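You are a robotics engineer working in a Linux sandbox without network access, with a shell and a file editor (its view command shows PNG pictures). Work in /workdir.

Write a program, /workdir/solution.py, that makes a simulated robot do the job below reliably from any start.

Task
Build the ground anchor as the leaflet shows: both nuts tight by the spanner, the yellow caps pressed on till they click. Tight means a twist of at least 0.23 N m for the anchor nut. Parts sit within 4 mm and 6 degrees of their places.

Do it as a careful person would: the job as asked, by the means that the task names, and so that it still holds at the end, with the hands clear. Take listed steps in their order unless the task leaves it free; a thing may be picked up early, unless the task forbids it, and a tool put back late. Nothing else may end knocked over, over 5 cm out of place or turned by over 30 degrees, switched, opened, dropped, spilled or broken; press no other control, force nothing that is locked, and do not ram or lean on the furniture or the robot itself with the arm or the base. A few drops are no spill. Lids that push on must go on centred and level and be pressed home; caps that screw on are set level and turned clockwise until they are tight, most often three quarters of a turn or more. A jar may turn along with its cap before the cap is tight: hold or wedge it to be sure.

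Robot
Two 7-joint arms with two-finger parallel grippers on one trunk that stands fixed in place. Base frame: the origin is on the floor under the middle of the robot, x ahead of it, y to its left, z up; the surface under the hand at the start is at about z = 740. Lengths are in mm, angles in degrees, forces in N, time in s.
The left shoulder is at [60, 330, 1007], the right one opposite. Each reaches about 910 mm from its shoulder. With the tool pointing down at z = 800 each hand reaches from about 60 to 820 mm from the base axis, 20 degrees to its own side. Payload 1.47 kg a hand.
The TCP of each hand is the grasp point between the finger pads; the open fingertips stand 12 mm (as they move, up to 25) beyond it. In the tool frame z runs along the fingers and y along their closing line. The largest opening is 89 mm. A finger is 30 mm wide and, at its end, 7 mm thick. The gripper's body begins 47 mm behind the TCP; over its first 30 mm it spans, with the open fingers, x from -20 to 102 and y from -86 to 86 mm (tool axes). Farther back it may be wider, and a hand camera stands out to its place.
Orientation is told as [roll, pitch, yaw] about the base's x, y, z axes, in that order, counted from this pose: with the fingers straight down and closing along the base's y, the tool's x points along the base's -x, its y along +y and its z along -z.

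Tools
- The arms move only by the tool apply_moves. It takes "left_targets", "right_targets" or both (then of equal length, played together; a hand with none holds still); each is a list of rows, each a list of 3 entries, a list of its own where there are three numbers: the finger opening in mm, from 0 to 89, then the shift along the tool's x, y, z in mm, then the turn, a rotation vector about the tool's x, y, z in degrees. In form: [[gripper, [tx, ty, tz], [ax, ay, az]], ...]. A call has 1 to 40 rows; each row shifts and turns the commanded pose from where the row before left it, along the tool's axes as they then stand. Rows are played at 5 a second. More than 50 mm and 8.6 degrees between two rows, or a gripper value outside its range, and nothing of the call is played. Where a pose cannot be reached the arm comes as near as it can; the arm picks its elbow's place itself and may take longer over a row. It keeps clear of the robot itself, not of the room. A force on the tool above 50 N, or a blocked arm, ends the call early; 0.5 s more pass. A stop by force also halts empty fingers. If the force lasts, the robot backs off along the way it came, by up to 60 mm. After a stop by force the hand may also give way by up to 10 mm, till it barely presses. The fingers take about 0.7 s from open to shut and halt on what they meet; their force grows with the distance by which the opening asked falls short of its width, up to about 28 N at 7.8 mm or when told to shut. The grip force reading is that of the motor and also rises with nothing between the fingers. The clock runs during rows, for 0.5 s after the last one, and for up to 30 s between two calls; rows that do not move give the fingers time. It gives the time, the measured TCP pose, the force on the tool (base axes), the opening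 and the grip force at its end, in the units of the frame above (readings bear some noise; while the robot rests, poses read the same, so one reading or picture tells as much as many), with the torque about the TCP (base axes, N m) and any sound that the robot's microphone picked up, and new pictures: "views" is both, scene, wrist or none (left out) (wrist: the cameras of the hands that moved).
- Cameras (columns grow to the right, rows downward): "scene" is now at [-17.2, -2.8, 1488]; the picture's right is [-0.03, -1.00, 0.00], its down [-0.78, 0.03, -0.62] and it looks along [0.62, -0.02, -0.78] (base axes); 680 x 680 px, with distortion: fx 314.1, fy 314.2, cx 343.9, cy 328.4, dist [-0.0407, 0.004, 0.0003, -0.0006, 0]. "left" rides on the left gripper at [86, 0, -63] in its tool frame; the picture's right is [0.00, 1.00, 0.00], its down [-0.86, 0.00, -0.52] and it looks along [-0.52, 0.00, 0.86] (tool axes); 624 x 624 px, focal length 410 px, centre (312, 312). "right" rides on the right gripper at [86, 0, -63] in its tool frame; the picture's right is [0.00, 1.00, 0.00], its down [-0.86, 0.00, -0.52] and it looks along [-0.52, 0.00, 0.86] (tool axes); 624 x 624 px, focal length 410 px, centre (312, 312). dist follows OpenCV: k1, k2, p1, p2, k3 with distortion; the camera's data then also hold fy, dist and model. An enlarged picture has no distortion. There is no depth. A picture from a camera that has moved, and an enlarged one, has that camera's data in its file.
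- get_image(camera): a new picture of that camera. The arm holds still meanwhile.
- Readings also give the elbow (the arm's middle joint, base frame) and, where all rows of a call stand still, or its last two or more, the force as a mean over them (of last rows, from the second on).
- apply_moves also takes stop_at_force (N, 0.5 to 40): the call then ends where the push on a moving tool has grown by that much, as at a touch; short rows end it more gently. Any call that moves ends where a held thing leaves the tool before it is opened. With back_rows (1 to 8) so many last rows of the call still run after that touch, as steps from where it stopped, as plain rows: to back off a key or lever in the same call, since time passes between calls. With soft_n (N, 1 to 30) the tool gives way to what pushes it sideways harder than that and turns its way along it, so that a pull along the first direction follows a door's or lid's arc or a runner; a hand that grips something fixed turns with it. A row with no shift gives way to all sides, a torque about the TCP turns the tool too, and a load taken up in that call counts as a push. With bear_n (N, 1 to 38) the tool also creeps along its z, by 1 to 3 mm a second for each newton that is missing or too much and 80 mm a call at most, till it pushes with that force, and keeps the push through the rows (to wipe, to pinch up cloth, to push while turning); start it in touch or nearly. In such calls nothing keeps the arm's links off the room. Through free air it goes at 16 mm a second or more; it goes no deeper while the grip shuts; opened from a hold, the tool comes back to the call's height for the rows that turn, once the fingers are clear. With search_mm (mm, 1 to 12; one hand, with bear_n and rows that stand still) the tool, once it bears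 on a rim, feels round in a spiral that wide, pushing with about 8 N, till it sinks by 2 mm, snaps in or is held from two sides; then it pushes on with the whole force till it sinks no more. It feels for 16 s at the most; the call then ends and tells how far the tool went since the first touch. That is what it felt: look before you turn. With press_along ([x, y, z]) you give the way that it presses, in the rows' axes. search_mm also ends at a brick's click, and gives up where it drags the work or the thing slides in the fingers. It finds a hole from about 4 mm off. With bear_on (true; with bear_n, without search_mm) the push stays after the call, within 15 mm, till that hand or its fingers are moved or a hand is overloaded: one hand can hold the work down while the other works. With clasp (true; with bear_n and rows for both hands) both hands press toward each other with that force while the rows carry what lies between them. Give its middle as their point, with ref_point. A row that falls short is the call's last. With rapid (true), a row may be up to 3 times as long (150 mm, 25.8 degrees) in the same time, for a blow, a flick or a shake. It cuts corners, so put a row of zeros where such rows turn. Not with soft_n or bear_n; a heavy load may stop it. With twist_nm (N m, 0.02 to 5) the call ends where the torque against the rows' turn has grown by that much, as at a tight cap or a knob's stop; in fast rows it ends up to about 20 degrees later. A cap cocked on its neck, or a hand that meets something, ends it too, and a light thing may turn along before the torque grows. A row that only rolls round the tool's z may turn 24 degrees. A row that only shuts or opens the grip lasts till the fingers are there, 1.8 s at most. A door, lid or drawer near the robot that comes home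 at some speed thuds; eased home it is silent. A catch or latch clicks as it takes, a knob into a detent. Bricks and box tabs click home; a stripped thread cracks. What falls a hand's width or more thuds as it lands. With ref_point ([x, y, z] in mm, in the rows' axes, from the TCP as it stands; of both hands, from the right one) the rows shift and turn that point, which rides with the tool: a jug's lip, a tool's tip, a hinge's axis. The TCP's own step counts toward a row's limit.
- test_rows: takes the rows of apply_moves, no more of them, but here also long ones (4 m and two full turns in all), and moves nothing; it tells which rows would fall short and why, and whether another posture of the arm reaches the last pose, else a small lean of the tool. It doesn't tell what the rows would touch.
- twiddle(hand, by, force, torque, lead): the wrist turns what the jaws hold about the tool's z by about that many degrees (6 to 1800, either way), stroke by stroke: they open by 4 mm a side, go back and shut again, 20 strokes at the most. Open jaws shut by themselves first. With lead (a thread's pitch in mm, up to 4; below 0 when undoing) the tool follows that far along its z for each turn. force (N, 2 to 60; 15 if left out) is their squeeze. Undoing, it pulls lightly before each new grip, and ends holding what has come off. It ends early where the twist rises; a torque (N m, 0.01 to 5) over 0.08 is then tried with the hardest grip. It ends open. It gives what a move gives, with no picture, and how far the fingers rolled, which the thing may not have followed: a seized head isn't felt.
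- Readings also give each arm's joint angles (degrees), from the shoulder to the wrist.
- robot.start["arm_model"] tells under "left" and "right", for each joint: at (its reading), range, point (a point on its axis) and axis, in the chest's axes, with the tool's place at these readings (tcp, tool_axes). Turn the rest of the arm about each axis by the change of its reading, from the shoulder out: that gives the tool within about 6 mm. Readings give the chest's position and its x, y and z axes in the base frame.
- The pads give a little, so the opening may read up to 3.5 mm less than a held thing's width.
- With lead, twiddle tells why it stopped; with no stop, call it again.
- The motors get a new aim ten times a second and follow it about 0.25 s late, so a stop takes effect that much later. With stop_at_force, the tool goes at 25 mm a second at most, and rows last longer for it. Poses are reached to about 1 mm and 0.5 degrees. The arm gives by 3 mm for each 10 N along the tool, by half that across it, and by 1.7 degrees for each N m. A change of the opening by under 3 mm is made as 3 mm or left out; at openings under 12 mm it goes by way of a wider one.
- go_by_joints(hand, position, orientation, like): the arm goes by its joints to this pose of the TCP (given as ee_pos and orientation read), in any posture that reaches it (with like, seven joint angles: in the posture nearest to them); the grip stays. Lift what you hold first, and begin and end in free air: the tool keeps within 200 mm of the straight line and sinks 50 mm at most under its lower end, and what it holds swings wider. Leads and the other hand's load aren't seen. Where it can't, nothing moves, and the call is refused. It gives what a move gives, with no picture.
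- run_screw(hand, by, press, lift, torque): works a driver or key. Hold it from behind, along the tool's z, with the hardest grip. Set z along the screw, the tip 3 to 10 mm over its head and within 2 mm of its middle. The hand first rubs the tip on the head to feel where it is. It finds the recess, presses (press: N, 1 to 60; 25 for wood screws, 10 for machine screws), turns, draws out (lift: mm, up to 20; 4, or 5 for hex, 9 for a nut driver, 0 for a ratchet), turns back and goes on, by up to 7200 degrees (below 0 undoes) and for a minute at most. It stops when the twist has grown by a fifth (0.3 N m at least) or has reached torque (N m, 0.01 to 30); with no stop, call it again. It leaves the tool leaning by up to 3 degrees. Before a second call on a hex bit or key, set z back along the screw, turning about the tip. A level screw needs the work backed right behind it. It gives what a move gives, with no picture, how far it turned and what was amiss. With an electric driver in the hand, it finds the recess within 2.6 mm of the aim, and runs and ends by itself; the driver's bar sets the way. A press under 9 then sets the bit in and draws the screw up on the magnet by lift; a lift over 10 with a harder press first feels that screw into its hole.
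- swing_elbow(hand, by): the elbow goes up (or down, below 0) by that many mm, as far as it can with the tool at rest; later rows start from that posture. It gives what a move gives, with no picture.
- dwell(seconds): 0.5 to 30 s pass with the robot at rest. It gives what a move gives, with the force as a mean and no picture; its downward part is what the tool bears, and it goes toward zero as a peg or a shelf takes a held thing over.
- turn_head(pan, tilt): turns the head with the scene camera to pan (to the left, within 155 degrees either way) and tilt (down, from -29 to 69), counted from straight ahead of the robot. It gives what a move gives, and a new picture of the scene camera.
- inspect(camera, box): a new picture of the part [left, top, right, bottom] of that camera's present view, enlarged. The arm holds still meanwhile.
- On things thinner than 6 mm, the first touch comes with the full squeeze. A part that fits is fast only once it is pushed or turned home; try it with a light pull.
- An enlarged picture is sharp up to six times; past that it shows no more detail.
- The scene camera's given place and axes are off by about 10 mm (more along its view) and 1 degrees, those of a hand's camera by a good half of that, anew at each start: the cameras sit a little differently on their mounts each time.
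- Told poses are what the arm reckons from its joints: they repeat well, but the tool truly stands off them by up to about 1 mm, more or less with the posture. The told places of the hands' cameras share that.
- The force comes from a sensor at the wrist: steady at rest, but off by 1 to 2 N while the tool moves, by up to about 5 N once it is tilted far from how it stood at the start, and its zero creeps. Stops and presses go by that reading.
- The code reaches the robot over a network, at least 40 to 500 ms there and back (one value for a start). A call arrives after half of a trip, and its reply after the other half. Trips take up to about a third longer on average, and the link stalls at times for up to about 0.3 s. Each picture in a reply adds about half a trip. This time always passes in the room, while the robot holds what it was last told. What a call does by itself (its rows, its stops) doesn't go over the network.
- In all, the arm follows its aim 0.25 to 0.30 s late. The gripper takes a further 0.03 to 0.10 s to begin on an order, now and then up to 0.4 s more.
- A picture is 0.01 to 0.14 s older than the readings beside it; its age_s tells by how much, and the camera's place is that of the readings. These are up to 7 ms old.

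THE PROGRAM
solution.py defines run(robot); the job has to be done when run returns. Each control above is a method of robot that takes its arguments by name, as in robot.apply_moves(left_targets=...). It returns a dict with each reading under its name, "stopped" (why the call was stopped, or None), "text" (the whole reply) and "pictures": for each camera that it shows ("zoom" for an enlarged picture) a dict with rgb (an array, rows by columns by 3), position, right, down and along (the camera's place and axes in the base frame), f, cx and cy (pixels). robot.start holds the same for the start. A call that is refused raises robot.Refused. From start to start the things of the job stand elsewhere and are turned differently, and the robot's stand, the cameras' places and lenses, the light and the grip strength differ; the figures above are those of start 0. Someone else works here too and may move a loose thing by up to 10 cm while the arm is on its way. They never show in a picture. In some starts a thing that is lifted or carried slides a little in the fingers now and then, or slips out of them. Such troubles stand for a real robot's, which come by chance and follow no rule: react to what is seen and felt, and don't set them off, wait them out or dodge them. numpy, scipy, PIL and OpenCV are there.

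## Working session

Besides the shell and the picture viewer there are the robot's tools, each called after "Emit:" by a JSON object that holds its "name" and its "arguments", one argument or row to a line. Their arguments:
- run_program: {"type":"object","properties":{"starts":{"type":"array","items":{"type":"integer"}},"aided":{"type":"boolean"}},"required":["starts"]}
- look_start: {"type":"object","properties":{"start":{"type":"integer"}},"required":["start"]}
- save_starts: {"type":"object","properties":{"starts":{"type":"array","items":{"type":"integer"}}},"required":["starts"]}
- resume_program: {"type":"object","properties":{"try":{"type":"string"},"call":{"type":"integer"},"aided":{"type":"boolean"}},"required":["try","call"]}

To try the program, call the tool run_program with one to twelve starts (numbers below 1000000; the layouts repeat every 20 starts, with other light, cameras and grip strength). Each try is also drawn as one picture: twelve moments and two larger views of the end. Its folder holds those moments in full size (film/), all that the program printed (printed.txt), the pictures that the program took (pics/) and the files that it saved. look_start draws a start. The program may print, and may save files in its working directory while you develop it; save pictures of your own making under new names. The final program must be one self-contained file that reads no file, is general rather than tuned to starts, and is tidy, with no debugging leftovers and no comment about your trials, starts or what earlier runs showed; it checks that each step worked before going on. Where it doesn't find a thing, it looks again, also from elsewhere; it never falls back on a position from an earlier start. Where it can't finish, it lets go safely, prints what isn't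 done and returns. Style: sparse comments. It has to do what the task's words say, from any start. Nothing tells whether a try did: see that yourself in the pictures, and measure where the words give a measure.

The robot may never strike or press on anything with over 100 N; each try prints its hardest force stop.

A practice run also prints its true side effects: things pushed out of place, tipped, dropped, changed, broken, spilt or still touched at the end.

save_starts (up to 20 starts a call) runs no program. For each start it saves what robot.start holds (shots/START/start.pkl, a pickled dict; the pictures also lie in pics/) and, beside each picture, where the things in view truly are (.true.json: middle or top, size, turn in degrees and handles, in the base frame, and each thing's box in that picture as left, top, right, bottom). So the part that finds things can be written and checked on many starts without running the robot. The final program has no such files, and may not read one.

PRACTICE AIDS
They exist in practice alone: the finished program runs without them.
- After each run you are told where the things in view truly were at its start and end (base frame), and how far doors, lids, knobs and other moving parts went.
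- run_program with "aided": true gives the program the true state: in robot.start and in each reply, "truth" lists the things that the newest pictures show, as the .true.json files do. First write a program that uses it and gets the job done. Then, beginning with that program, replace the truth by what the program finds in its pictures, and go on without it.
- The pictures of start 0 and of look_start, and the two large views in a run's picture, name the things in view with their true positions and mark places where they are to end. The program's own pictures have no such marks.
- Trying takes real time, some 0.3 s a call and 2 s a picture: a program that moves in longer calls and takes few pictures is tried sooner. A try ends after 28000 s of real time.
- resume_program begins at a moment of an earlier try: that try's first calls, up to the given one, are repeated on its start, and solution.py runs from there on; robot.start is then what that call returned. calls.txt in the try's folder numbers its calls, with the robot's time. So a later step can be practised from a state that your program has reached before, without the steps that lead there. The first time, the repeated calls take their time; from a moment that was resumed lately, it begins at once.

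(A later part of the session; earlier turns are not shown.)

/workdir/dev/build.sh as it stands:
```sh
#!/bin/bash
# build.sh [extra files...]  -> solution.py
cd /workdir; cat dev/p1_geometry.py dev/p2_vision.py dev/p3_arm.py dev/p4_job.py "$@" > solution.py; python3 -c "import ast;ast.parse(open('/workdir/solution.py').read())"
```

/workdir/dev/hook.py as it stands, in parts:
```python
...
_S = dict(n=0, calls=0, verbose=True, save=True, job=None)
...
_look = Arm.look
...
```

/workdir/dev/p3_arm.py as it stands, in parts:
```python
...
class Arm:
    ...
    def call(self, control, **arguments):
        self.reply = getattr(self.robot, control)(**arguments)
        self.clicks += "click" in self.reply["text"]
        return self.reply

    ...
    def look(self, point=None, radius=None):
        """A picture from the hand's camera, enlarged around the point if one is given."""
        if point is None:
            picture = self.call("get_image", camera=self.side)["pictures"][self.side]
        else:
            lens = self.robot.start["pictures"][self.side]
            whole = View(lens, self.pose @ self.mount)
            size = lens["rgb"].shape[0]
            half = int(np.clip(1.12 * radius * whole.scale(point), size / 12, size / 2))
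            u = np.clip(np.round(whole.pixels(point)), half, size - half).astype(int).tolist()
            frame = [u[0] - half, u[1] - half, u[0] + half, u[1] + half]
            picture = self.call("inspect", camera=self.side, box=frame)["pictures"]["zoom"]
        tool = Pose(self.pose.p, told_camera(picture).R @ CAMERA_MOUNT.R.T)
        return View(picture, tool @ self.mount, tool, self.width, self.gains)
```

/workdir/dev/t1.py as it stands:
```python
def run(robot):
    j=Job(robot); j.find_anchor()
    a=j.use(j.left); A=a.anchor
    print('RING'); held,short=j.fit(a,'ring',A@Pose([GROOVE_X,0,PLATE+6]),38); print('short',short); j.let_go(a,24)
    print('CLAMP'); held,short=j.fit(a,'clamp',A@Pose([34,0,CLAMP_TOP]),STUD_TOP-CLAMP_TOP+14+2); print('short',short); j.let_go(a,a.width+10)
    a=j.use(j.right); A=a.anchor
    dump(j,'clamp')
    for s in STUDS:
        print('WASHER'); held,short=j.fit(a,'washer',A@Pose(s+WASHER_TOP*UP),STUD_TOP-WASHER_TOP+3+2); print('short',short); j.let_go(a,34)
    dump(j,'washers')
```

Emit:
{"name": "run_program", "arguments": {
  "starts": [2]
}}

```text
start 2: the program crashed; ended at 6 s after 3 calls; force stops 0; side effects: none; picture: runs/006_start2/film.png
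truly, at the start (base frame, mm): anchor ring middle [457.0, 196.0, 763.0], turned -162.0 degrees; ring clamp middle [355.0, 230.0, 758.0], turned -90.0 degrees; thick washer middle [480.0, -145.0, 760.0], turned -90.0 degrees; thick washer middle [480.0, -215.0, 760.0], turned -90.0 degrees; anchor nut middle [410.0, -145.0, 761.0], turned -90.0 degrees; nut cap middle [340.0, -145.0, 759.0], turned -90.0 degrees; anchor nut middle [410.0, -215.0, 761.0], turned -90.0 degrees; nut cap middle [340.0, -215.0, 759.0], turned -90.0 degrees; anchor slab middle [412.0, 20.0, 789.0], turned -90.0 degrees; ground anchor board middle [390.0, 20.0, 752.0], turned -90.0 degrees; fitting spanner middle [280.0, -11.0, 764.0], turned -90.0 degrees; anchor leaflet middle [712.0, 26.0, 873.0], turned -98.0 degrees
truly, at the end (base frame, mm): anchor ring middle [457.0, 196.0, 763.0], turned -162.0 degrees; ring clamp middle [355.0, 230.0, 758.0], turned -90.0 degrees; thick washer middle [480.0, -145.0, 760.0], turned -90.0 degrees; thick washer middle [480.0, -215.0, 760.0], turned -90.0 degrees; anchor nut middle [410.0, -145.0, 761.0], turned -90.0 degrees; nut cap middle [340.0, -145.0, 759.0], turned -90.0 degrees; anchor nut middle [410.0, -215.0, 761.0], turned -90.0 degrees; nut cap middle [340.0, -215.0, 759.0], turned -90.0 degrees; anchor slab middle [412.0, 20.0, 789.0], turned -90.0 degrees; ground anchor board middle [390.0, 20.0, 752.0], turned -90.0 degrees; fitting spanner middle [280.0, -11.0, 764.0], turned -90.0 degrees; anchor leaflet middle [712.0, 26.0, 873.0], turned -98.0 degrees
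  #1 t2.9 r apply p[329.8 -390.4 1022.3] o[-0.1 0.2 0.2] F[0.2 0.0 -0.1] T[0.0 0.02 0.01] w88.7/0.0
Traceback (most recent call last):
  File "solution.py", line 874, in run
    a=j.use(j.left); A=a.anchor
  File "solution.py", line 613, in use
    self.calibrate(arm)
    ~~~~~~~~~~~~~~^^^^^
  File "solution.py", line 858, in _k
    _cal(self, arm); _S['verbose'] = vb
    ~~~~^^^^^^^^^^^
  File "solution.py", line 647, in calibrate
    view = arm.look()
  File "solution.py", line 829, in _l
    v = _look(self, point, radius); _S['n'] += 1; v.n = _S['n']
  File "solution.py", line 547, in look
    tool = Pose(self.pose.p, told_camera(picture).R @ CAMERA_MOUNT.R.T)
                ^^^^^^^^^
  File "solution.py", line 442, in pose
    angles = Rotation.from_euler("xyz", self.reading("orientation"), degrees=True)
                                        ~~~~~~~~~~~~^^^^^^^^^^^^^^^
  File "solution.py", line 438, in reading
    return np.array(self.reply[f"{self.side}_{name}"], float)
                    ~~~~~~~~~~^^^^^^^^^^^^^^^^^^^^^^^
KeyError: 'left_orientation'
```

```bash
cd /workdir; cut -c1-200 $(ls -d runs/* | tail -1)/printed.txt
```

```text
  #1 t2.9 r apply p[329.8 -390.4 1022.3] o[-0.1 0.2 0.2] F[0.2 0.0 -0.1] T[0.0 0.02 0.01] w88.7/0.0
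Traceback (most recent call last):
  File "solution.py", line 874, in run
    a=j.use(j.left); A=a.anchor
  File "solution.py", line 613, in use
    self.calibrate(arm)
    ~~~~~~~~~~~~~~^^^^^
  File "solution.py", line 858, in _k
    _cal(self, arm); _S['verbose'] = vb
    ~~~~^^^^^^^^^^^
  File "solution.py", line 647, in calibrate
    view = arm.look()
  File "solution.py", line 829, in _l
    v = _look(self, point, radius); _S['n'] += 1; v.n = _S['n']
  File "solution.py", line 547, in look
    tool = Pose(self.pose.p, told_camera(picture).R @ CAMERA_MOUNT.R.T)
                ^^^^^^^^^
  File "solution.py", line 442, in pose
    angles = Rotation.from_euler("xyz", self.reading("orientation"), degrees=True)
                                        ~~~~~~~~~~~~^^^^^^^^^^^^^^^
  File "solution.py", line 438, in reading
    return np.array(self.reply[f"{self.side}_{name}"], float)
                    ~~~~~~~~~~^^^^^^^^^^^^^^^^^^^^^^^
KeyError: 'left_orientation'
```

```bash
cd /workdir; python3 - <<'EOF'
s=open('dev/p3_arm.py').read()
s=s.replace('picture = self.call("get_image", camera=self.side)["pictures"][self.side]','picture = self.robot.get_image(camera=self.side)["pictures"][self.side]')
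s=s.replace('picture = self.call("inspect", camera=self.side, box=frame)["pictures"]["zoom"]','picture = self.robot.inspect(camera=self.side, box=frame)["pictures"]["zoom"]')
open('dev/p3_arm.py','w').write(s)
s=open('dev/hook.py').read()
s=s.replace("v = _look(self, point, radius); _S['n'] += 1;","v = _look(self, point, radius); _S['calls'] += 1; _S['n'] += 1;")
open('dev/hook.py','w').write(s)
EOF
sed -i 's/    j=Job(robot); j.find_anchor()/    j=Job(robot); j.find_anchor(); print(robot.get_image(camera="left")["text"]); _S["calls"]+=1/' dev/t1.py
dev/build.sh dev/hook.py dev/t1.py
cat > dev/last.sh <<'EOF'
#!/bin/bash
cd /workdir; d=$(ls -d runs/* | tail -${1:-1} | head -1); echo $d; cut -c1-${2:-190} $d/printed.txt
EOF
chmod +x dev/last.sh
```

```text
(no output)
```

Emit:
{"name": "run_program", "arguments": {
  "starts": [2]
}}

```text
start 2: the program crashed; ended at 235 s after 130 calls; force stops 0; side effects: none; picture: runs/007_start2/film.png
truly, at the start (base frame, mm): anchor ring middle [457.0, 196.0, 763.0], turned -162.0 degrees; ring clamp middle [355.0, 230.0, 758.0], turned -90.0 degrees; thick washer middle [480.0, -145.0, 760.0], turned -90.0 degrees; thick washer middle [480.0, -215.0, 760.0], turned -90.0 degrees; anchor nut middle [410.0, -145.0, 761.0], turned -90.0 degrees; nut cap middle [340.0, -145.0, 759.0], turned -90.0 degrees; anchor nut middle [410.0, -215.0, 761.0], turned -90.0 degrees; nut cap middle [340.0, -215.0, 759.0], turned -90.0 degrees; anchor slab middle [412.0, 20.0, 789.0], turned -90.0 degrees; ground anchor board middle [390.0, 20.0, 752.0], turned -90.0 degrees; fitting spanner middle [280.0, -11.0, 764.0], turned -90.0 degrees; anchor leaflet middle [712.0, 26.0, 873.0], turned -98.0 degrees
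truly, at the end (base frame, mm): anchor ring middle [394.0, 19.0, 799.0], turned -90.0 degrees; ring clamp middle [436.0, 20.0, 805.0], turned -90.0 degrees; thick washer middle [445.0, 42.0, 813.0], turned -90.0 degrees; thick washer middle [480.0, -215.0, 760.0], turned -92.0 degrees; anchor nut middle [410.0, -145.0, 761.0], turned -90.0 degrees; nut cap middle [340.0, -145.0, 759.0], turned -90.0 degrees; anchor nut middle [410.0, -215.0, 761.0], turned -90.0 degrees; nut cap middle [340.0, -215.0, 759.0], turned -90.0 degrees; anchor slab middle [413.0, 20.0, 789.0], turned -90.0 degrees; ground anchor board middle [390.0, 20.0, 752.0], turned -90.0 degrees; fitting spanner middle [280.0, -11.0, 764.0], turned -90.0 degrees; anchor leaflet middle [712.0, 26.0, 873.0], turned -98.0 degrees
0 0.0 y-0.0] sup 0.94 col True
  #115 t210.8 r apply p[479.1 -214.8 810.6] o[-0.2 0.3 0.0] F[0.1 -0.1 -0.1] T[0.03 0.02 -0.01] w35.9/0.0
    v34 washer [479.24 -216.58 762.65 | -0.1 0.2 y0.0] sup 0.96 col True tool [0.38 -1.63 -47.96 | 0.1 -0.1 y-0.0]
  #117 t212.4 r apply p[479.6 -215.8 799.0] o[-0.2 0.3 0.1] F[0.0 0.1 0.0] T[-0.01 -0.01 -0.02] w35.9/0.1
  #118 t214.0 r apply p[479.7 -216.6 785.1] o[-0.2 0.3 0.0] F[0.1 0.0 0.1] T[0.02 0.01 -0.02] w35.9/0.0
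  #119 t216.4 r apply p[480.2 -215.4 786.8] o[-0.2 0.1 0.1] F[-1.0 0.0 5.2] T[-0.05 0.06 -0.01] w16.0/0.1
  #120 t218.6 r apply p[480.1 -215.4 786.9] o[-0.2 0.2 0.1] F[0.1 0.2 -0.2] T[-0.02 0.01 -0.01] w35.5/0.0
  #121 t220.0 r apply p[479.7 -216.4 825.1] o[-0.2 0.2 0.1] F[0.1 0.1 -0.2] T[-0.01 0.02 -0.02] w35.5/0.0
  #122 t222.6 r apply p[413.6 -187.2 989.8] o[0.0 22.3 0.7] F[0.1 -0.1 -0.2] T[0.0 0.02 0.0] w88.7/0.0
    v35 washer [478.81 -214.91 762.46 | -0.0 -0.0 y-0.0] sup 0.98 col True
  #124 t226.5 r apply p[479.5 -214.4 811.2] o[-0.3 0.2 0.2] F[0.2 0.2 -0.1] T[-0.02 0.03 -0.01] w35.9/0.0
    v36 washer [479.48 -216.39 762.95 | -0.1 0.2 y0.0] sup 0.99 col True tool [0.17 -1.79 -48.26 | 0.1 -0.0 y-0.2]
  #126 t228.2 r apply p[479.7 -215.8 799.7] o[-0.3 0.2 0.3] F[0.0 0.1 0.0] T[-0.02 0.01 -0.01] w35.9/0.2
  #127 t229.8 r apply p[479.9 -216.1 785.7] o[-0.3 0.2 0.2] F[0.0 0.2 0.1] T[-0.03 0.01 -0.02] w35.9/0.1
  #128 t231.6 r apply p[479.6 -216.1 786.9] o[-0.3 0.2 0.3] F[-0.7 -0.2 3.0] T[0.0 0.02 -0.02] w16.0/0.0
  #129 t233.4 r apply p[479.8 -216.0 786.0] o[-0.3 0.2 0.3] F[-0.1 0.3 0.0] T[-0.04 -0.02 -0.01] w35.9/0.0
  #130 t234.8 r apply p[479.6 -215.7 825.3] o[-0.3 0.2 0.3] F[0.0 0.0 0.1] T[0.0 0.0 -0.01] w35.9/0.1
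Traceback (most recent call last):
  File "solution.py", line 880, in run
    print('WASHER'); held,short=j.fit(a,'washer',A@Pose(s+WASHER_TOP*UP),STUD_TOP-WASHER_TOP+3+2); print('short',short); j.let_go(a,34)
                                ~~~~~^^^^^^^^^^^^^^^^^^^^^^^^^^^^^^^^^^^^^^^^^^^^^^^^^^^^^^^^^^^^
  File "solution.py", line 800, in fit
    held = self.take(arm, part, target if part.shape.period == 360 else None)
  File "solution.py", line 750, in take
    raise Trouble(f"the {part.name} could not be picked up")
<run_path>.Trouble: the washer could not be picked up
```

```bash
/workdir/dev/last.sh
```

```text
runs/007_start2
taken
  #2 t3.2 r apply p[330.2 -390.4 1022.2] o[-0.1 0.2 0.2] F[0.1 0.0 -0.2] T[0.01 0.01 0.0] w88.7/0.0
CAL left [-2.94  0.37  2.86] [ 0.38 -0.11  0.04] [411.49 19.98 792.73 | 0.0 0.0 y0.1] [0.95 0.99 1.07] call 18
RING
  #19 t34.7 l apply p[415.1 227.8 999.1] o[0.1 22.1 0.0] F[-0.3 0.0 0.4] T[0.02 -0.07 -0.05] w88.7/0.0
    v9 ring [468.15 166.63 757.66 | 7.2 -1.2 y-71.7] sup 0.95 col True
  #21 t39.8 l apply p[416.2 191.7 806.6] o[0.8 -7.4 75.8] F[-0.1 -0.3 0.7] T[0.04 -0.02 -0.01] w27.9/0.1
    v10 ring [467.68 167.76 757.75 | 9.1 -0.8 y-71.6] sup 0.88 col True tool [-16.80 -56.40 -46.33 | 0.7 -1.6 y-147.5]
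    v10 ring [467.48 166.89 759.10 | 8.3 -0.3 y-71.6] sup 0.87 col True tool [-17.51 -56.40 -44.87 | 1.0 -0.6 y-147.5]
  #23 t41.5 l apply p[416.1 190.8 797.4] o[1.9 -8.2 75.7] F[0.3 0.0 0.4] T[0.01 0.04 0.0] w27.9/0.1
  #24 t43.1 l apply p[416.4 191.8 783.2] o[1.9 -8.2 75.7] F[0.2 0.0 0.4] T[0.01 0.03 0.0] w27.9/0.1
  #25 t45.1 l apply p[416.5 191.7 783.4] o[1.8 -8.1 75.6] F[-0.2 -0.4 1.4] T[-0.12 0.11 -0.02] w15.6/27.8
  #26 t46.5 l apply p[416.0 191.8 797.4] o[1.8 -8.2 75.7] F[0.5 0.4 -2.3] T[-0.07 0.12 -0.01] w15.6/27.5
  #27 t50.3 l apply p[382.4 -20.3 859.0] o[0.1 0.0 147.0] F[-0.2 -0.3 -2.0] T[-0.05 -0.01 0.0] w15.6/27.6
    v11 ring [424.14 17.55 837.28 | 1.3 -0.1 y-0.7] sup 0.90 col True tool [-14.41 -54.49 -21.68 | -1.2 -0.6 y-147.7]
  #29 t52.0 l apply p[383.4 -18.5 858.0] o[1.1 0.5 147.5] F[-0.5 0.2 -1.8] T[-0.11 -0.05 -0.01] w15.6/27.7
  #30 t53.4 l apply p[383.6 -18.6 857.6] o[1.1 0.5 147.5] F[-0.4 0.0 -2.0] T[-0.07 -0.02 0.0] w15.6/27.9
  #31 t54.8 l apply p[383.9 -18.2 858.4] o[1.1 0.5 147.5] F[-0.4 0.1 -2.0] T[-0.11 -0.03 -0.01] w15.6/27.7
  #32 t56.2 l apply p[384.6 -17.7 858.6] o[1.1 0.5 147.5] F[-0.3 0.3 -2.0] T[-0.13 -0.01 -0.01] w15.6/27.6
  #33 t57.6 l apply p[384.3 -17.9 857.7] o[1.1 0.5 147.5] F[-0.1 0.2 -2.5] T[-0.12 0.01 -0.01] w15.6/27.5
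  #34 t59.0 l apply p[384.4 -18.0 858.9] o[1.1 0.5 147.5] F[0.1 -0.2 -2.3] T[-0.05 0.05 -0.01] w15.6/27.9
    v12 ring [425.78 19.75 836.29 | 0.2 -0.0 y-0.2] sup 0.88 col True tool [-14.41 -54.49 -21.73 | -1.3 -0.6 y-147.7]
  #36 t66.0 l apply p[383.6 -18.7 820.9] o[1.0 0.5 147.5] F[-0.4 0.1 -1.7] T[-0.07 -0.01 0.0] w15.6/27.8 stopped in row 27 (left hand): touch
short 0.08949695421449633
  #37 t67.8 l apply p[383.7 -18.8 821.0] o[1.1 0.5 147.5] F[-0.1 -0.3 0.3] T[0.05 -0.02 0.0] w23.9/0.0
  #38 t69.2 l apply p[383.4 -18.2 851.0] o[1.1 0.5 147.5] F[-0.4 0.0 0.1] T[0.0 -0.07 -0.01] w23.9/0.0
CLAMP
  #39 t74.8 l apply p[414.9 227.5 999.3] o[0.1 21.9 -0.1] F[-0.1 0.1 0.4] T[0.0 -0.05 -0.04] w88.7/0.1
    v13 clamp [365.63 230.15 764.93 | 0.0 0.0 y0.1] sup 1.00 col True
  #41 t81.3 l apply p[356.2 229.1 807.7] o[-0.1 0.0 89.9] F[-0.4 0.1 0.4] T[-0.02 -0.05 0.0] w54.7/0.1
    v14 clamp [365.52 230.21 764.58 | 0.0 -0.0 y0.1] sup 1.00 col True tool [1.09 -9.26 -43.14 | 0.1 0.0 y-89.7]
  #43 t82.9 l apply p[355.6 229.0 795.3] o[-0.1 -0.1 89.8] F[0.2 0.1 0.6] T[-0.02 0.02 -0.01] w54.7/0.0
  #44 t84.5 l apply p[355.9 229.2 781.2] o[0.0 -0.1 89.8] F[-0.4 0.3 0.6] T[-0.04 -0.07 0.0] w54.7/0.1
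  #45 t86.3 l apply p[355.9 229.3 781.4] o[-0.1 -0.1 89.8] F[-1.4 1.0 2.2] T[0.09 -0.11 0.05] w46.4/26.4
  #46 t87.5 l apply p[355.8 229.5 795.4] o[0.0 -0.1 89.8] F[-0.1 0.0 -2.6] T[-0.01 -0.02 -0.01] w46.4/26.2
  #47 t91.0 l apply p[434.9 18.1 862.0] o[-0.4 -0.2 89.7] F[-0.1 0.0 -2.3] T[0.0 -0.01 0.0] w46.4/26.3
    v15 clamp [444.45 19.62 845.09 | 0.3 -0.4 y0.0] sup 0.85 col True tool [1.51 -9.44 -16.97 | -0.0 -0.1 y-89.7]
  #49 t92.7 l apply p[435.6 17.2 859.4] o[-0.4 -0.2 89.7] F[0.1 0.2 -2.5] T[-0.03 0.03 0.0] w46.4/26.4
  #50 t94.1 l apply p[435.8 17.2 859.6] o[-0.4 -0.2 89.7] F[0.1 0.2 -2.2] T[-0.02 0.02 -0.01] w46.4/26.4
  #51 t95.5 l apply p[435.2 18.1 858.9] o[-0.4 -0.2 89.7] F[-0.3 0.1 -2.6] T[-0.01 -0.03 -0.01] w46.4/26.3
  #52 t96.9 l apply p[435.4 18.2 858.9] o[-0.4 -0.2 89.7] F[-0.1 0.1 -2.4] T[-0.01 -0.01 -0.01] w46.4/26.5
  #53 t98.3 l apply p[436.2 18.7 859.0] o[-0.4 -0.2 89.7] F[-0.1 -0.1 -2.7] T[0.01 0.0 -0.01] w46.4/26.3
    v16 clamp [445.76 20.22 842.08 | 0.2 -0.3 y-0.0] sup 0.88 col True tool [1.51 -9.44 -16.99 | 0.1 -0.1 y-89.7]
  #55 t104.0 l apply p[436.6 18.7 828.5] o[-0.3 -0.2 89.8] F[0.1 -0.1 -2.6] T[0.01 0.02 0.0] w46.4/26.4
short -0.5027814413808755
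  #56 t105.8 l apply p[436.2 18.2 828.2] o[-0.3 -0.2 89.8] F[-0.1 0.2 0.5] T[-0.03 0.0 0.0] w56.0/0.0
  #57 t107.2 l apply p[436.3 18.3 857.9] o[-0.4 -0.2 89.8] F[-0.4 0.2 0.2] T[-0.04 -0.05 0.0] w56.4/0.0
  #58 t111.8 l apply p[330.4 409.9 1023.0] o[0.2 0.0 0.1] F[-0.1 -0.1 0.4] T[0.01 -0.01 -0.01] w56.4/0.1
CAL right [-1.39  6.37 -7.52] [ 0.44  0.52 -0.42] [410.29 19.63 793.09 | 0.0 0.0 y0.6] [0.97 0.99 1.04] call 74
STATE clamp after call 74
WASHER
  #75 t144.9 r apply p[410.8 -188.3 986.9] o[0.1 22.4 1.0] F[0.0 -0.2 -0.1] T[0.03 0.01 0.0] w88.7/0.0
    v25 washer [477.78 -143.98 762.40 | 0.0 -0.0 y-0.0] sup 1.00 col True
  #77 t148.8 r apply p[475.7 -144.1 807.5] o[-0.2 0.1 0.4] F[0.0 0.1 -0.3] T[0.0 0.01 0.0] w35.9/0.2
    v26 washer [479.31 -145.74 762.72 | -0.0 0.2 y-0.0] sup 0.99 col True tool [3.65 -1.49 -44.78 | 0.2 0.1 y-0.4]
  #79 t150.5 r apply p[477.6 -146.1 795.9] o[-0.3 0.3 0.4] F[-0.1 -0.1 -0.2] T[0.03 0.0 0.0] w35.9/0.1
  #80 t152.1 r apply p[477.3 -145.9 781.8] o[-0.3 0.3 0.4] F[-0.3 -0.1 -0.4] T[0.02 -0.03 -0.02] w35.9/0.1
  #81 t153.9 r apply p[477.4 -146.3 781.9] o[-0.3 0.3 0.4] F[0.0 -0.1 0.3] T[0.01 -0.02 0.0] w26.0/25.1
  #82 t155.1 r apply p[477.1 -146.1 796.2] o[-0.3 0.3 0.4] F[-0.1 0.0 -0.3] T[0.0 -0.01 -0.02] w26.0/25.7
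  #83 t158.3 r apply p[439.7 41.0 851.6] o[-0.3 0.4 0.8] F[-0.1 0.0 -0.1] T[0.0 -0.02 -0.01] w26.0/25.4
    v27 washer [441.61 40.79 832.43 | -0.0 0.2 y0.4] sup 0.86 col True tool [2.03 -0.15 -19.16 | 0.2 -0.2 y-0.4]
  #85 t159.9 r apply p[439.4 42.2 849.2] o[-0.3 0.3 0.8] F[-0.2 -0.5 1.5] T[0.05 -0.01 -0.01] w26.0/25.8
  #86 t161.3 r apply p[439.3 41.9 849.2] o[-0.3 0.3 0.8] F[0.3 -0.1 1.7] T[0.02 -0.04 -0.01] w26.0/25.3
  #87 t162.7 r apply p[441.1 42.4 849.1] o[-0.3 0.4 0.8] F[0.2 -0.1 0.0] T[0.03 0.0 -0.01] w26.0/25.4
  #88 t164.2 r apply p[441.9 42.3 849.6] o[-0.3 0.4 0.8] F[0.0 -0.1 -0.2] T[0.02 0.0 -0.01] w26.0/25.2
  #89 t165.6 r apply p[440.9 42.2 850.4] o[-0.3 0.4 0.8] F[-0.1 0.0 -0.5] T[0.01 0.0 -0.02] w26.0/25.6
  #90 t167.0 r apply p[442.3 42.1 850.7] o[-0.3 0.4 0.8] F[-0.1 -0.1 -0.2] T[0.01 -0.01 -0.01] w26.0/26.2
    v28 washer [444.24 41.88 831.50 | -0.2 -0.5 y0.4] sup 0.85 col True tool [2.05 -0.15 -19.19 | 0.1 -0.8 y-0.4]
  #92 t169.1 r apply p[442.4 41.9 848.1] o[-0.3 0.4 0.8] F[0.0 -0.4 -0.1] T[0.0 0.0 -0.02] w26.0/25.8 stopped in row 4 (right hand): touch
short 13.498768558693428
  #93 t170.9 r apply p[441.6 42.1 848.4] o[-0.3 0.4 0.8] F[0.0 -0.2 -0.2] T[0.04 0.01 -0.02] w34.0/0.0
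  #94 t172.3 r apply p[442.3 41.7 878.1] o[-0.3 0.3 0.8] F[-0.2 0.0 -0.3] T[0.01 -0.03 -0.01] w34.0/0.2
WASHER
  #95 t175.5 r apply p[413.7 -187.9 989.6] o[0.1 22.3 0.9] F[0.3 -0.3 -0.3] T[0.04 0.05 -0.01] w88.3/0.0
    v29 washer [478.75 -214.14 762.47 | -0.0 -0.0 y-0.0] sup 1.00 col True
  #97 t179.5 r apply p[480.1 -213.4 810.6] o[0.0 0.1 0.3] F[-0.2 0.0 -0.1] T[0.01 -0.03 -0.01] w36.5/0.0
    v30 washer [479.28 -215.68 762.57 | -0.1 0.2 y0.0] sup 0.98 col True tool [-0.75 -2.27 -48.03 | -0.1 0.1 y-0.3]
  #99 t181.2 r apply p[480.3 -216.0 798.4] o[0.0 0.5 0.3] F[0.0 -0.3 0.3] T[0.04 0.0 -0.02] w36.5/0.0
  #100 t182.8 r apply p[480.7 -215.3 785.1] o[0.0 0.5 0.3] F[0.0 -0.2 -0.1] T[0.05 0.0 -0.01] w36.5/0.0
  #101 t184.8 r apply p[480.9 -214.1 787.0] o[0.1 0.4 0.4] F[-0.6 1.3 3.5] T[0.01 -0.02 -0.02] w16.3/0.0
  #102 t186.7 r apply p[480.8 -215.9 785.1] o[-0.4 0.4 0.4] F[0.2 0.0 0.0] T[0.01 0.03 -0.01] w36.5/0.0
  #103 t188.1 r apply p[479.8 -215.2 824.8] o[-0.5 0.4 0.4] F[0.1 -0.2 -0.3] T[0.05 0.03 -0.02] w36.5/0.1
  #104 t190.8 r apply p[413.9 -187.6 989.9] o[-0.1 22.1 0.7] F[0.0 0.1 -0.2] T[0.0 0.02 0.01] w88.7/0.1
    v31 washer [478.88 -215.19 762.45 | -0.0 -0.0 y-0.0] sup 0.95 col True
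  #106 t194.7 r apply p[479.9 -215.0 811.0] o[-0.4 0.2 0.2] F[0.1 0.2 0.1] T[-0.02 0.01 0.0] w35.5/0.0
    v32 washer [479.26 -216.81 762.58 | -0.1 0.2 y0.0] sup 0.96 col True tool [-0.45 -1.52 -48.43 | 0.3 0.0 y-0.2]
  #108 t196.4 r apply p[480.0 -216.3 799.2] o[-0.4 0.2 0.2] F[0.3 0.0 -0.1] T[0.01 0.05 -0.02] w35.5/0.1
  #109 t198.0 r apply p[480.2 -216.8 784.8] o[-0.4 0.3 0.2] F[-0.1 -0.1 -0.1] T[0.02 -0.01 -0.01] w35.5/0.1
  #110 t199.9 r apply p[481.0 -216.6 786.9] o[-0.3 0.1 0.2] F[-0.2 -0.6 4.5] T[0.03 0.02 -0.01] w15.6/0.1
  #111 t202.4 r apply p[480.9 -216.6 787.1] o[-0.4 0.2 0.2] F[-0.1 0.0 -0.2] T[0.0 -0.01 -0.02] w35.5/0.1
  #112 t203.8 r apply p[479.9 -216.0 824.8] o[-0.3 0.5 0.3] F[-0.1 0.0 0.0] T[0.0 -0.02 -0.01] w35.5/0.0
  #113 t206.4 r apply p[413.4 -187.6 990.0] o[0.3 22.3 1.1] F[0.1 -0.1 -0.2] T[0.02 0.02 -0.01] w88.7/0.0
    v33 washer [478.88 -215.04 762.39 | -0.0 0.0 y-0.0] sup 0.94 col True
  #115 t210.8 r apply p[479.1 -214.8 810.6] o[-0.2 0.3 0.0] F[0.1 -0.1 -0.1] T[0.03 0.02 -0.01] w35.9/0.0
    v34 washer [479.24 -216.58 762.65 | -0.1 0.2 y0.0] sup 0.96 col True tool [0.38 -1.63 -47.96 | 0.1 -0.1 y-0.0]
  #117 t212.4 r apply p[479.6 -215.8 799.0] o[-0.2 0.3 0.1] F[0.0 0.1 0.0] T[-0.01 -0.01 -0.02] w35.9/0.1
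  #118 t214.0 r apply p[479.7 -216.6 785.1] o[-0.2 0.3 0.0] F[0.1 0.0 0.1] T[0.02 0.01 -0.02] w35.9/0.0
  #119 t216.4 r apply p[480.2 -215.4 786.8] o[-0.2 0.1 0.1] F[-1.0 0.0 5.2] T[-0.05 0.06 -0.01] w16.0/0.1
  #120 t218.6 r apply p[480.1 -215.4 786.9] o[-0.2 0.2 0.1] F[0.1 0.2 -0.2] T[-0.02 0.01 -0.01] w35.5/0.0
  #121 t220.0 r apply p[479.7 -216.4 825.1] o[-0.2 0.2 0.1] F[0.1 0.1 -0.2] T[-0.01 0.02 -0.02] w35.5/0.0
  #122 t222.6 r apply p[413.6 -187.2 989.8] o[0.0 22.3 0.7] F[0.1 -0.1 -0.2] T[0.0 0.02 0.0] w88.7/0.0
    v35 washer [478.81 -214.91 762.46 | -0.0 -0.0 y-0.0] sup 0.98 col True
  #124 t226.5 r apply p[479.5 -214.4 811.2] o[-0.3 0.2 0.2] F[0.2 0.2 -0.1] T[-0.02 0.03 -0.01] w35.9/0.0
    v36 washer [479.48 -216.39 762.95 | -0.1 0.2 y0.0] sup 0.99 col True tool [0.17 -1.79 -48.26 | 0.1 -0.0 y-0.2]
  #126 t228.2 r apply p[479.7 -215.8 799.7] o[-0.3 0.2 0.3] F[0.0 0.1 0.0] T[-0.02 0.01 -0.01] w35.9/0.2
  #127 t229.8 r apply p[479.9 -216.1 785.7] o[-0.3 0.2 0.2] F[0.0 0.2 0.1] T[-0.03 0.01 -0.02] w35.9/0.1
  #128 t231.6 r apply p[479.6 -216.1 786.9] o[-0.3 0.2 0.3] F[-0.7 -0.2 3.0] T[0.0 0.02 -0.02] w16.0/0.0
  #129 t233.4 r apply p[479.8 -216.0 786.0] o[-0.3 0.2 0.3] F[-0.1 0.3 0.0] T[-0.04 -0.02 -0.01] w35.9/0.0
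  #130 t234.8 r apply p[479.6 -215.7 825.3] o[-0.3 0.2 0.3] F[0.0 0.0 0.1] T[0.0 0.0 -0.01] w35.9/0.1
Traceback (most recent call last):
  File "solution.py", line 880, in run
    print('WASHER'); held,short=j.fit(a,'washer',A@Pose(s+WASHER_TOP*UP),STUD_TOP-WASHER_TOP+3+2); print('short',short); j.let_go(a,34)
                                ~~~~~^^^^^^^^^^^^^^^^^^^^^^^^^^^^^^^^^^^^^^^^^^^^^^^^^^^^^^^^^^^^
  File "solution.py", line 800, in fit
    held = self.take(arm, part, target if part.shape.period == 360 else None)
  File "solution.py", line 750, in take
    raise Trouble(f"the {part.name} could not be picked up")
<run_path>.Trouble: the washer could not be picked up
```

```bash
cd /workdir; ls; ls dev runs; cat dev/build.sh; cat dev/p1_geometry.py; cat dev/p3_arm.py
```

```text
dev
pics
runs
shots
solution.py
start0
dev:
base.py
build.sh
dv.py
hook.py
last.sh
mont.py
p1_geometry.py
p2_vision.py
p3_arm.py
p4_job.py
t1.py

runs:
002_start2
003_start2
004_start2
005_start2
006_start2
007_start2
#!/bin/bash
# build.sh [extra files...]  -> solution.py
cd /workdir; cat dev/p1_geometry.py dev/p2_vision.py dev/p3_arm.py dev/p4_job.py "$@" > solution.py; python3 -c "import ast;ast.parse(open('/workdir/solution.py').read())"
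"""Builds the ground anchor: ring, clamp, washers, nuts tightened by the spanner, caps.

Lengths are in mm, angles in degrees, forces in N, twists in N m.
"""
import cv2
import numpy as np
from scipy.optimize import least_squares
from scipy.spatial.transform import Rotation

UP = np.array([0.0, 0.0, 1.0])
DOWN = np.diag([-1.0, 1.0, -1.0])
TABLE_Z = 740.0
OPEN = 89.0

# The anchor's frame lies in the middle of the plate's four rivet heads, x toward the studs.
RIVETS = np.array([[a * 49.0, b * 53.0, 0.0] for a in (-1, 1) for b in (-1, 1)])
STUDS = (np.array([34.0, 22.0, 0.0]), np.array([34.0, -22.0, 0.0]))
GROOVE_X = 14.0
SLAB_BOX = (-76.0, 79.0, -95.0, 95.0)
BOARD_BOX = (-171.0, 129.0, -320.0, 320.0)
TABLE, BOARD, SLAB, PLATE = -52.7, -41.7, -6.7, -0.7
CLAMP_TOP, WASHER_TOP, NUT_TOP, STUD_TOP = 19.3, 22.3, 30.3, 33.3
PITCH = 1.5


class Trouble(Exception):
    """A step did not work out."""


# ---------------------------------------------------------------- geometry

def turn(vector):
    return Rotation.from_rotvec(np.asarray(vector, float), degrees=True).as_matrix()


def spin(angle):
    return turn([0.0, 0.0, angle])


def vector_of(matrix):
    return Rotation.from_matrix(matrix).as_rotvec(degrees=True)


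def wrap(angle, period=360.0):
    return (angle + period / 2) % period - period / 2


def norm(v):
    return float(np.linalg.norm(v))


def unit(v):
    return v / np.maximum(np.linalg.norm(v, axis=-1, keepdims=True), 1e-9)


def lean_and_yaw(matrix):
    """Splits a rotation into a turn about the vertical and the lean that follows it."""
    axis = np.cross(UP, matrix[:, 2])
    lean = unit(axis) * np.degrees(np.arctan2(norm(axis), matrix[2, 2]))
    flat = turn(-lean) @ matrix
    return lean, float(np.degrees(np.arctan2(flat[1, 0], flat[0, 0])))


class Pose:
    def __init__(self, p=(0, 0, 0), R=np.eye(3)):
        self.p, self.R = np.array(p, float), np.array(R, float)

    def __matmul__(self, other):
        return Pose(self(other.p), self.R @ other.R)

    def __call__(self, points):
        return np.asarray(points, float) @ self.R.T + self.p

    def inv(self):
        return Pose(-self.R.T @ self.p, self.R.T)

    def shifted(self, by):
        return Pose(self.p + by, self.R)

    def raised(self, by):
        return self.shifted(by * UP)

    def turned(self, vector, about):
        R = turn(vector)
        return Pose(about + R @ (self.p - about), R @ self.R)

    @property
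    def yaw(self):
        return lean_and_yaw(self.R)[1]

    @property
    def tilt(self):
        return norm(lean_and_yaw(self.R)[0])


def hand_axes(yaw, lean=(0, 0, 0)):
    return turn(lean) @ spin(yaw) @ DOWN


def hand_yaw(pose):
    return lean_and_yaw(pose.R @ DOWN)[1]


def tip_reach(opening):
    """How far the fingertips stand beyond the TCP."""
    return np.sqrt(55.0 ** 2 - (opening / 2 - 9.5) ** 2) - 29.7


def line(a, b, z=0.0, n=10, trim=0.1):
    a, b = np.array([*a, z], float), np.array([*b, z], float)
    return np.hstack([a + np.linspace(trim, 1 - trim, n)[:, None] * (b - a), np.tile(unit(b - a), (n, 1))])


def arc(centre, rx, ry=None, start=0, end=360, z=0.0, n=24):
    ry = ry or rx
    t = np.radians(start + (np.arange(n) + 0.5) / n * (end - start))
    points = np.stack([centre[0] + rx * np.cos(t), centre[1] + ry * np.sin(t), np.full(n, z)], 1)
    return np.hstack([points, unit(np.stack([-rx * np.sin(t), ry * np.cos(t), 0 * t], 1))])


def chain(corners, z=0.0, n=10, trim=0.1):
    return np.vstack([line(a, b, z, n, trim) for a, b in zip(corners, corners[1:])])


def box(x0, x1, y0, y1, z=0.0, n=10):
    return chain([(x0, y0), (x1, y0), (x1, y1), (x0, y1), (x0, y0)], z, n)


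def inside(points, limits, margin=0.0):
    x, y = points[..., 0], points[..., 1]
    return (x > limits[0] - margin) & (x < limits[1] + margin) & (y > limits[2] - margin) & (y < limits[3] + margin)


# ---------------------------------------------------------------- arms

class Arm:
    """One arm with its camera. aim is the commanded pose, pose the measured one."""

    def __init__(self, robot, side):
        self.robot, self.side = robot, side
        self.sign = 1 if side == "left" else -1
        self.reply = robot.start
        self.aim, self.grip = self.pose, OPEN
        self.mount, self.gains = CAMERA_MOUNT, 1.0
        self.anchor = None
        self.clicks = 0

    def reading(self, name):
        return np.array(self.reply[f"{self.side}_{name}"], float)

    @property
    def pose(self):
        angles = Rotation.from_euler("xyz", self.reading("orientation"), degrees=True)
        return Pose(self.reading("ee_pos"), angles.as_matrix() @ DOWN)

    @property
    def width(self):
        return float(self.reading("gripper_width"))

    def call(self, control, **arguments):
        self.reply = getattr(self.robot, control)(**arguments)
        self.clicks += "click" in self.reply["text"]
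        return self.reply

    def wound(self, yaw):
        """The yaw as the wrist reaches it, without passing its end stop."""
        return self.sign * 135 + wrap(yaw - self.sign * 135)

    def can_turn_to(self, yaw):
        return -20 <= self.sign * self.wound(yaw) <= 280

    def route(self, start, goal, step, angle_step=8.0):
        (lean0, yaw0), (lean1, yaw1) = lean_and_yaw(start.R @ DOWN), lean_and_yaw(goal.R @ DOWN)
        yaw0, yaw1 = self.wound(yaw0), self.wound(yaw1)
        angle = np.hypot(yaw1 - yaw0, norm(lean1 - lean0)) * 1.03
        n = int(np.ceil(max(norm(goal.p - start.p) / step, angle / angle_step, 1)))
        return [Pose(start.p + t * (goal.p - start.p), hand_axes(yaw0 + t * (yaw1 - yaw0), lean0 + t * (lean1 - lean0)))
                for t in np.arange(1, n + 1) / n]

    def play(self, poses, grip=None, **options):
        """Goes through the poses; tells whether it got to the last one without a stop."""
        if grip is not None:
            self.grip = float(np.clip(grip, 0, OPEN))
        for first in range(0, len(poses), 40):
            path = [self.aim] + poses[first:first + 40]
            steps = [a.inv() @ b for a, b in zip(path, path[1:])]
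            rows = [[self.grip, s.p.tolist(), vector_of(s.R).tolist()] for s in steps]
            self.call("apply_moves", **{f"{self.side}_targets": rows}, **options)
            stopped = bool(self.reply["stopped"])
            self.aim = path[-1]
            if stopped:
                self.aim = self.nearest_on(path)
            off = self.aim.inv() @ self.pose
            if norm(off.p) > 5 or norm(vector_of(off.R)) > 2.5:
                self.aim = self.pose
                return False
            if stopped:
                return False
        return True

    def nearest_on(self, path):
        here, best = self.pose, None
        for a, b in zip(path, path[1:]):
            for t in np.linspace(0, 1, 41):
                q = Pose(a.p + t * (b.p - a.p), turn(t * vector_of(b.R @ a.R.T)) @ a.R)
                gap = norm(q.p - here.p) + 0.3 * norm(vector_of(q.R @ here.R.T))
                if best is None or gap < best[0]:
                    best = gap, q
        return best[1]

    def move(self, *goals, step=30.0, grip=None, rest=1, **options):
        poses = [self.aim]
        for goal in goals:
            poses += self.route(poses[-1], goal, step)
        return self.play(poses[1:] + poses[-1:] * rest, grip, **options)

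    def travel(self, goal, height, grip=None):
        """Goes to the goal with the TCP no lower than height on the way."""
        if norm(goal.p[:2] - self.aim.p[:2]) < 12 and norm(vector_of(goal.R @ self.aim.R.T)) < 12:
            return self.move(goal, grip=grip)
        ends = [pose.raised(max(0.0, height - pose.p[2])) for pose in (self.aim, goal)]
        return self.move(*ends, goal, grip=grip)

    def settle(self, goal, tolerance=0.3):
        """Brings the measured pose onto the goal. Tiny steps are not followed, so each one starts from above."""
        for _ in range(5):
            miss, twist = goal.p - self.pose.p, vector_of(goal.R @ self.pose.R.T)
            if norm(miss[:2]) < tolerance and abs(miss[2]) < 0.6 and norm(twist) < 0.6:
                return
            self.move(goal.shifted([2.0, 2.0, 2.5]), goal, rest=1)
            bias = self.aim.p - self.pose.p
            if norm(bias) > tolerance:
                self.aim = self.aim.shifted(-0.5 * bias)

    def feel(self, goal, force, step=1.5):
        """Moves slowly toward the goal till the push grows by force; tells whether it got there."""
        return self.move(goal, step=step, rest=0, stop_at_force=force)

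        self.play([self.aim] * 4, opening)

    def view_pose(self, point, distance, axes):
        """The tool pose that shows the point in the middle of the picture."""
        return Pose(np.asarray(point) - axes @ self.mount([0, 0, distance]), axes)

    def look(self, point=None, radius=None):
        """A picture from the hand's camera, enlarged around the point if one is given."""
        if point is None:
            picture = self.robot.get_image(camera=self.side)["pictures"][self.side]
        else:
            lens = self.robot.start["pictures"][self.side]
            whole = View(lens, self.pose @ self.mount)
            size = lens["rgb"].shape[0]
            half = int(np.clip(1.12 * radius * whole.scale(point), size / 12, size / 2))
            u = np.clip(np.round(whole.pixels(point)), half, size - half).astype(int).tolist()
            frame = [u[0] - half, u[1] - half, u[0] + half, u[1] + half]
            picture = self.robot.inspect(camera=self.side, box=frame)["pictures"]["zoom"]
        tool = Pose(self.pose.p, told_camera(picture).R @ CAMERA_MOUNT.R.T)
        return View(picture, tool @ self.mount, tool, self.width, self.gains)
```

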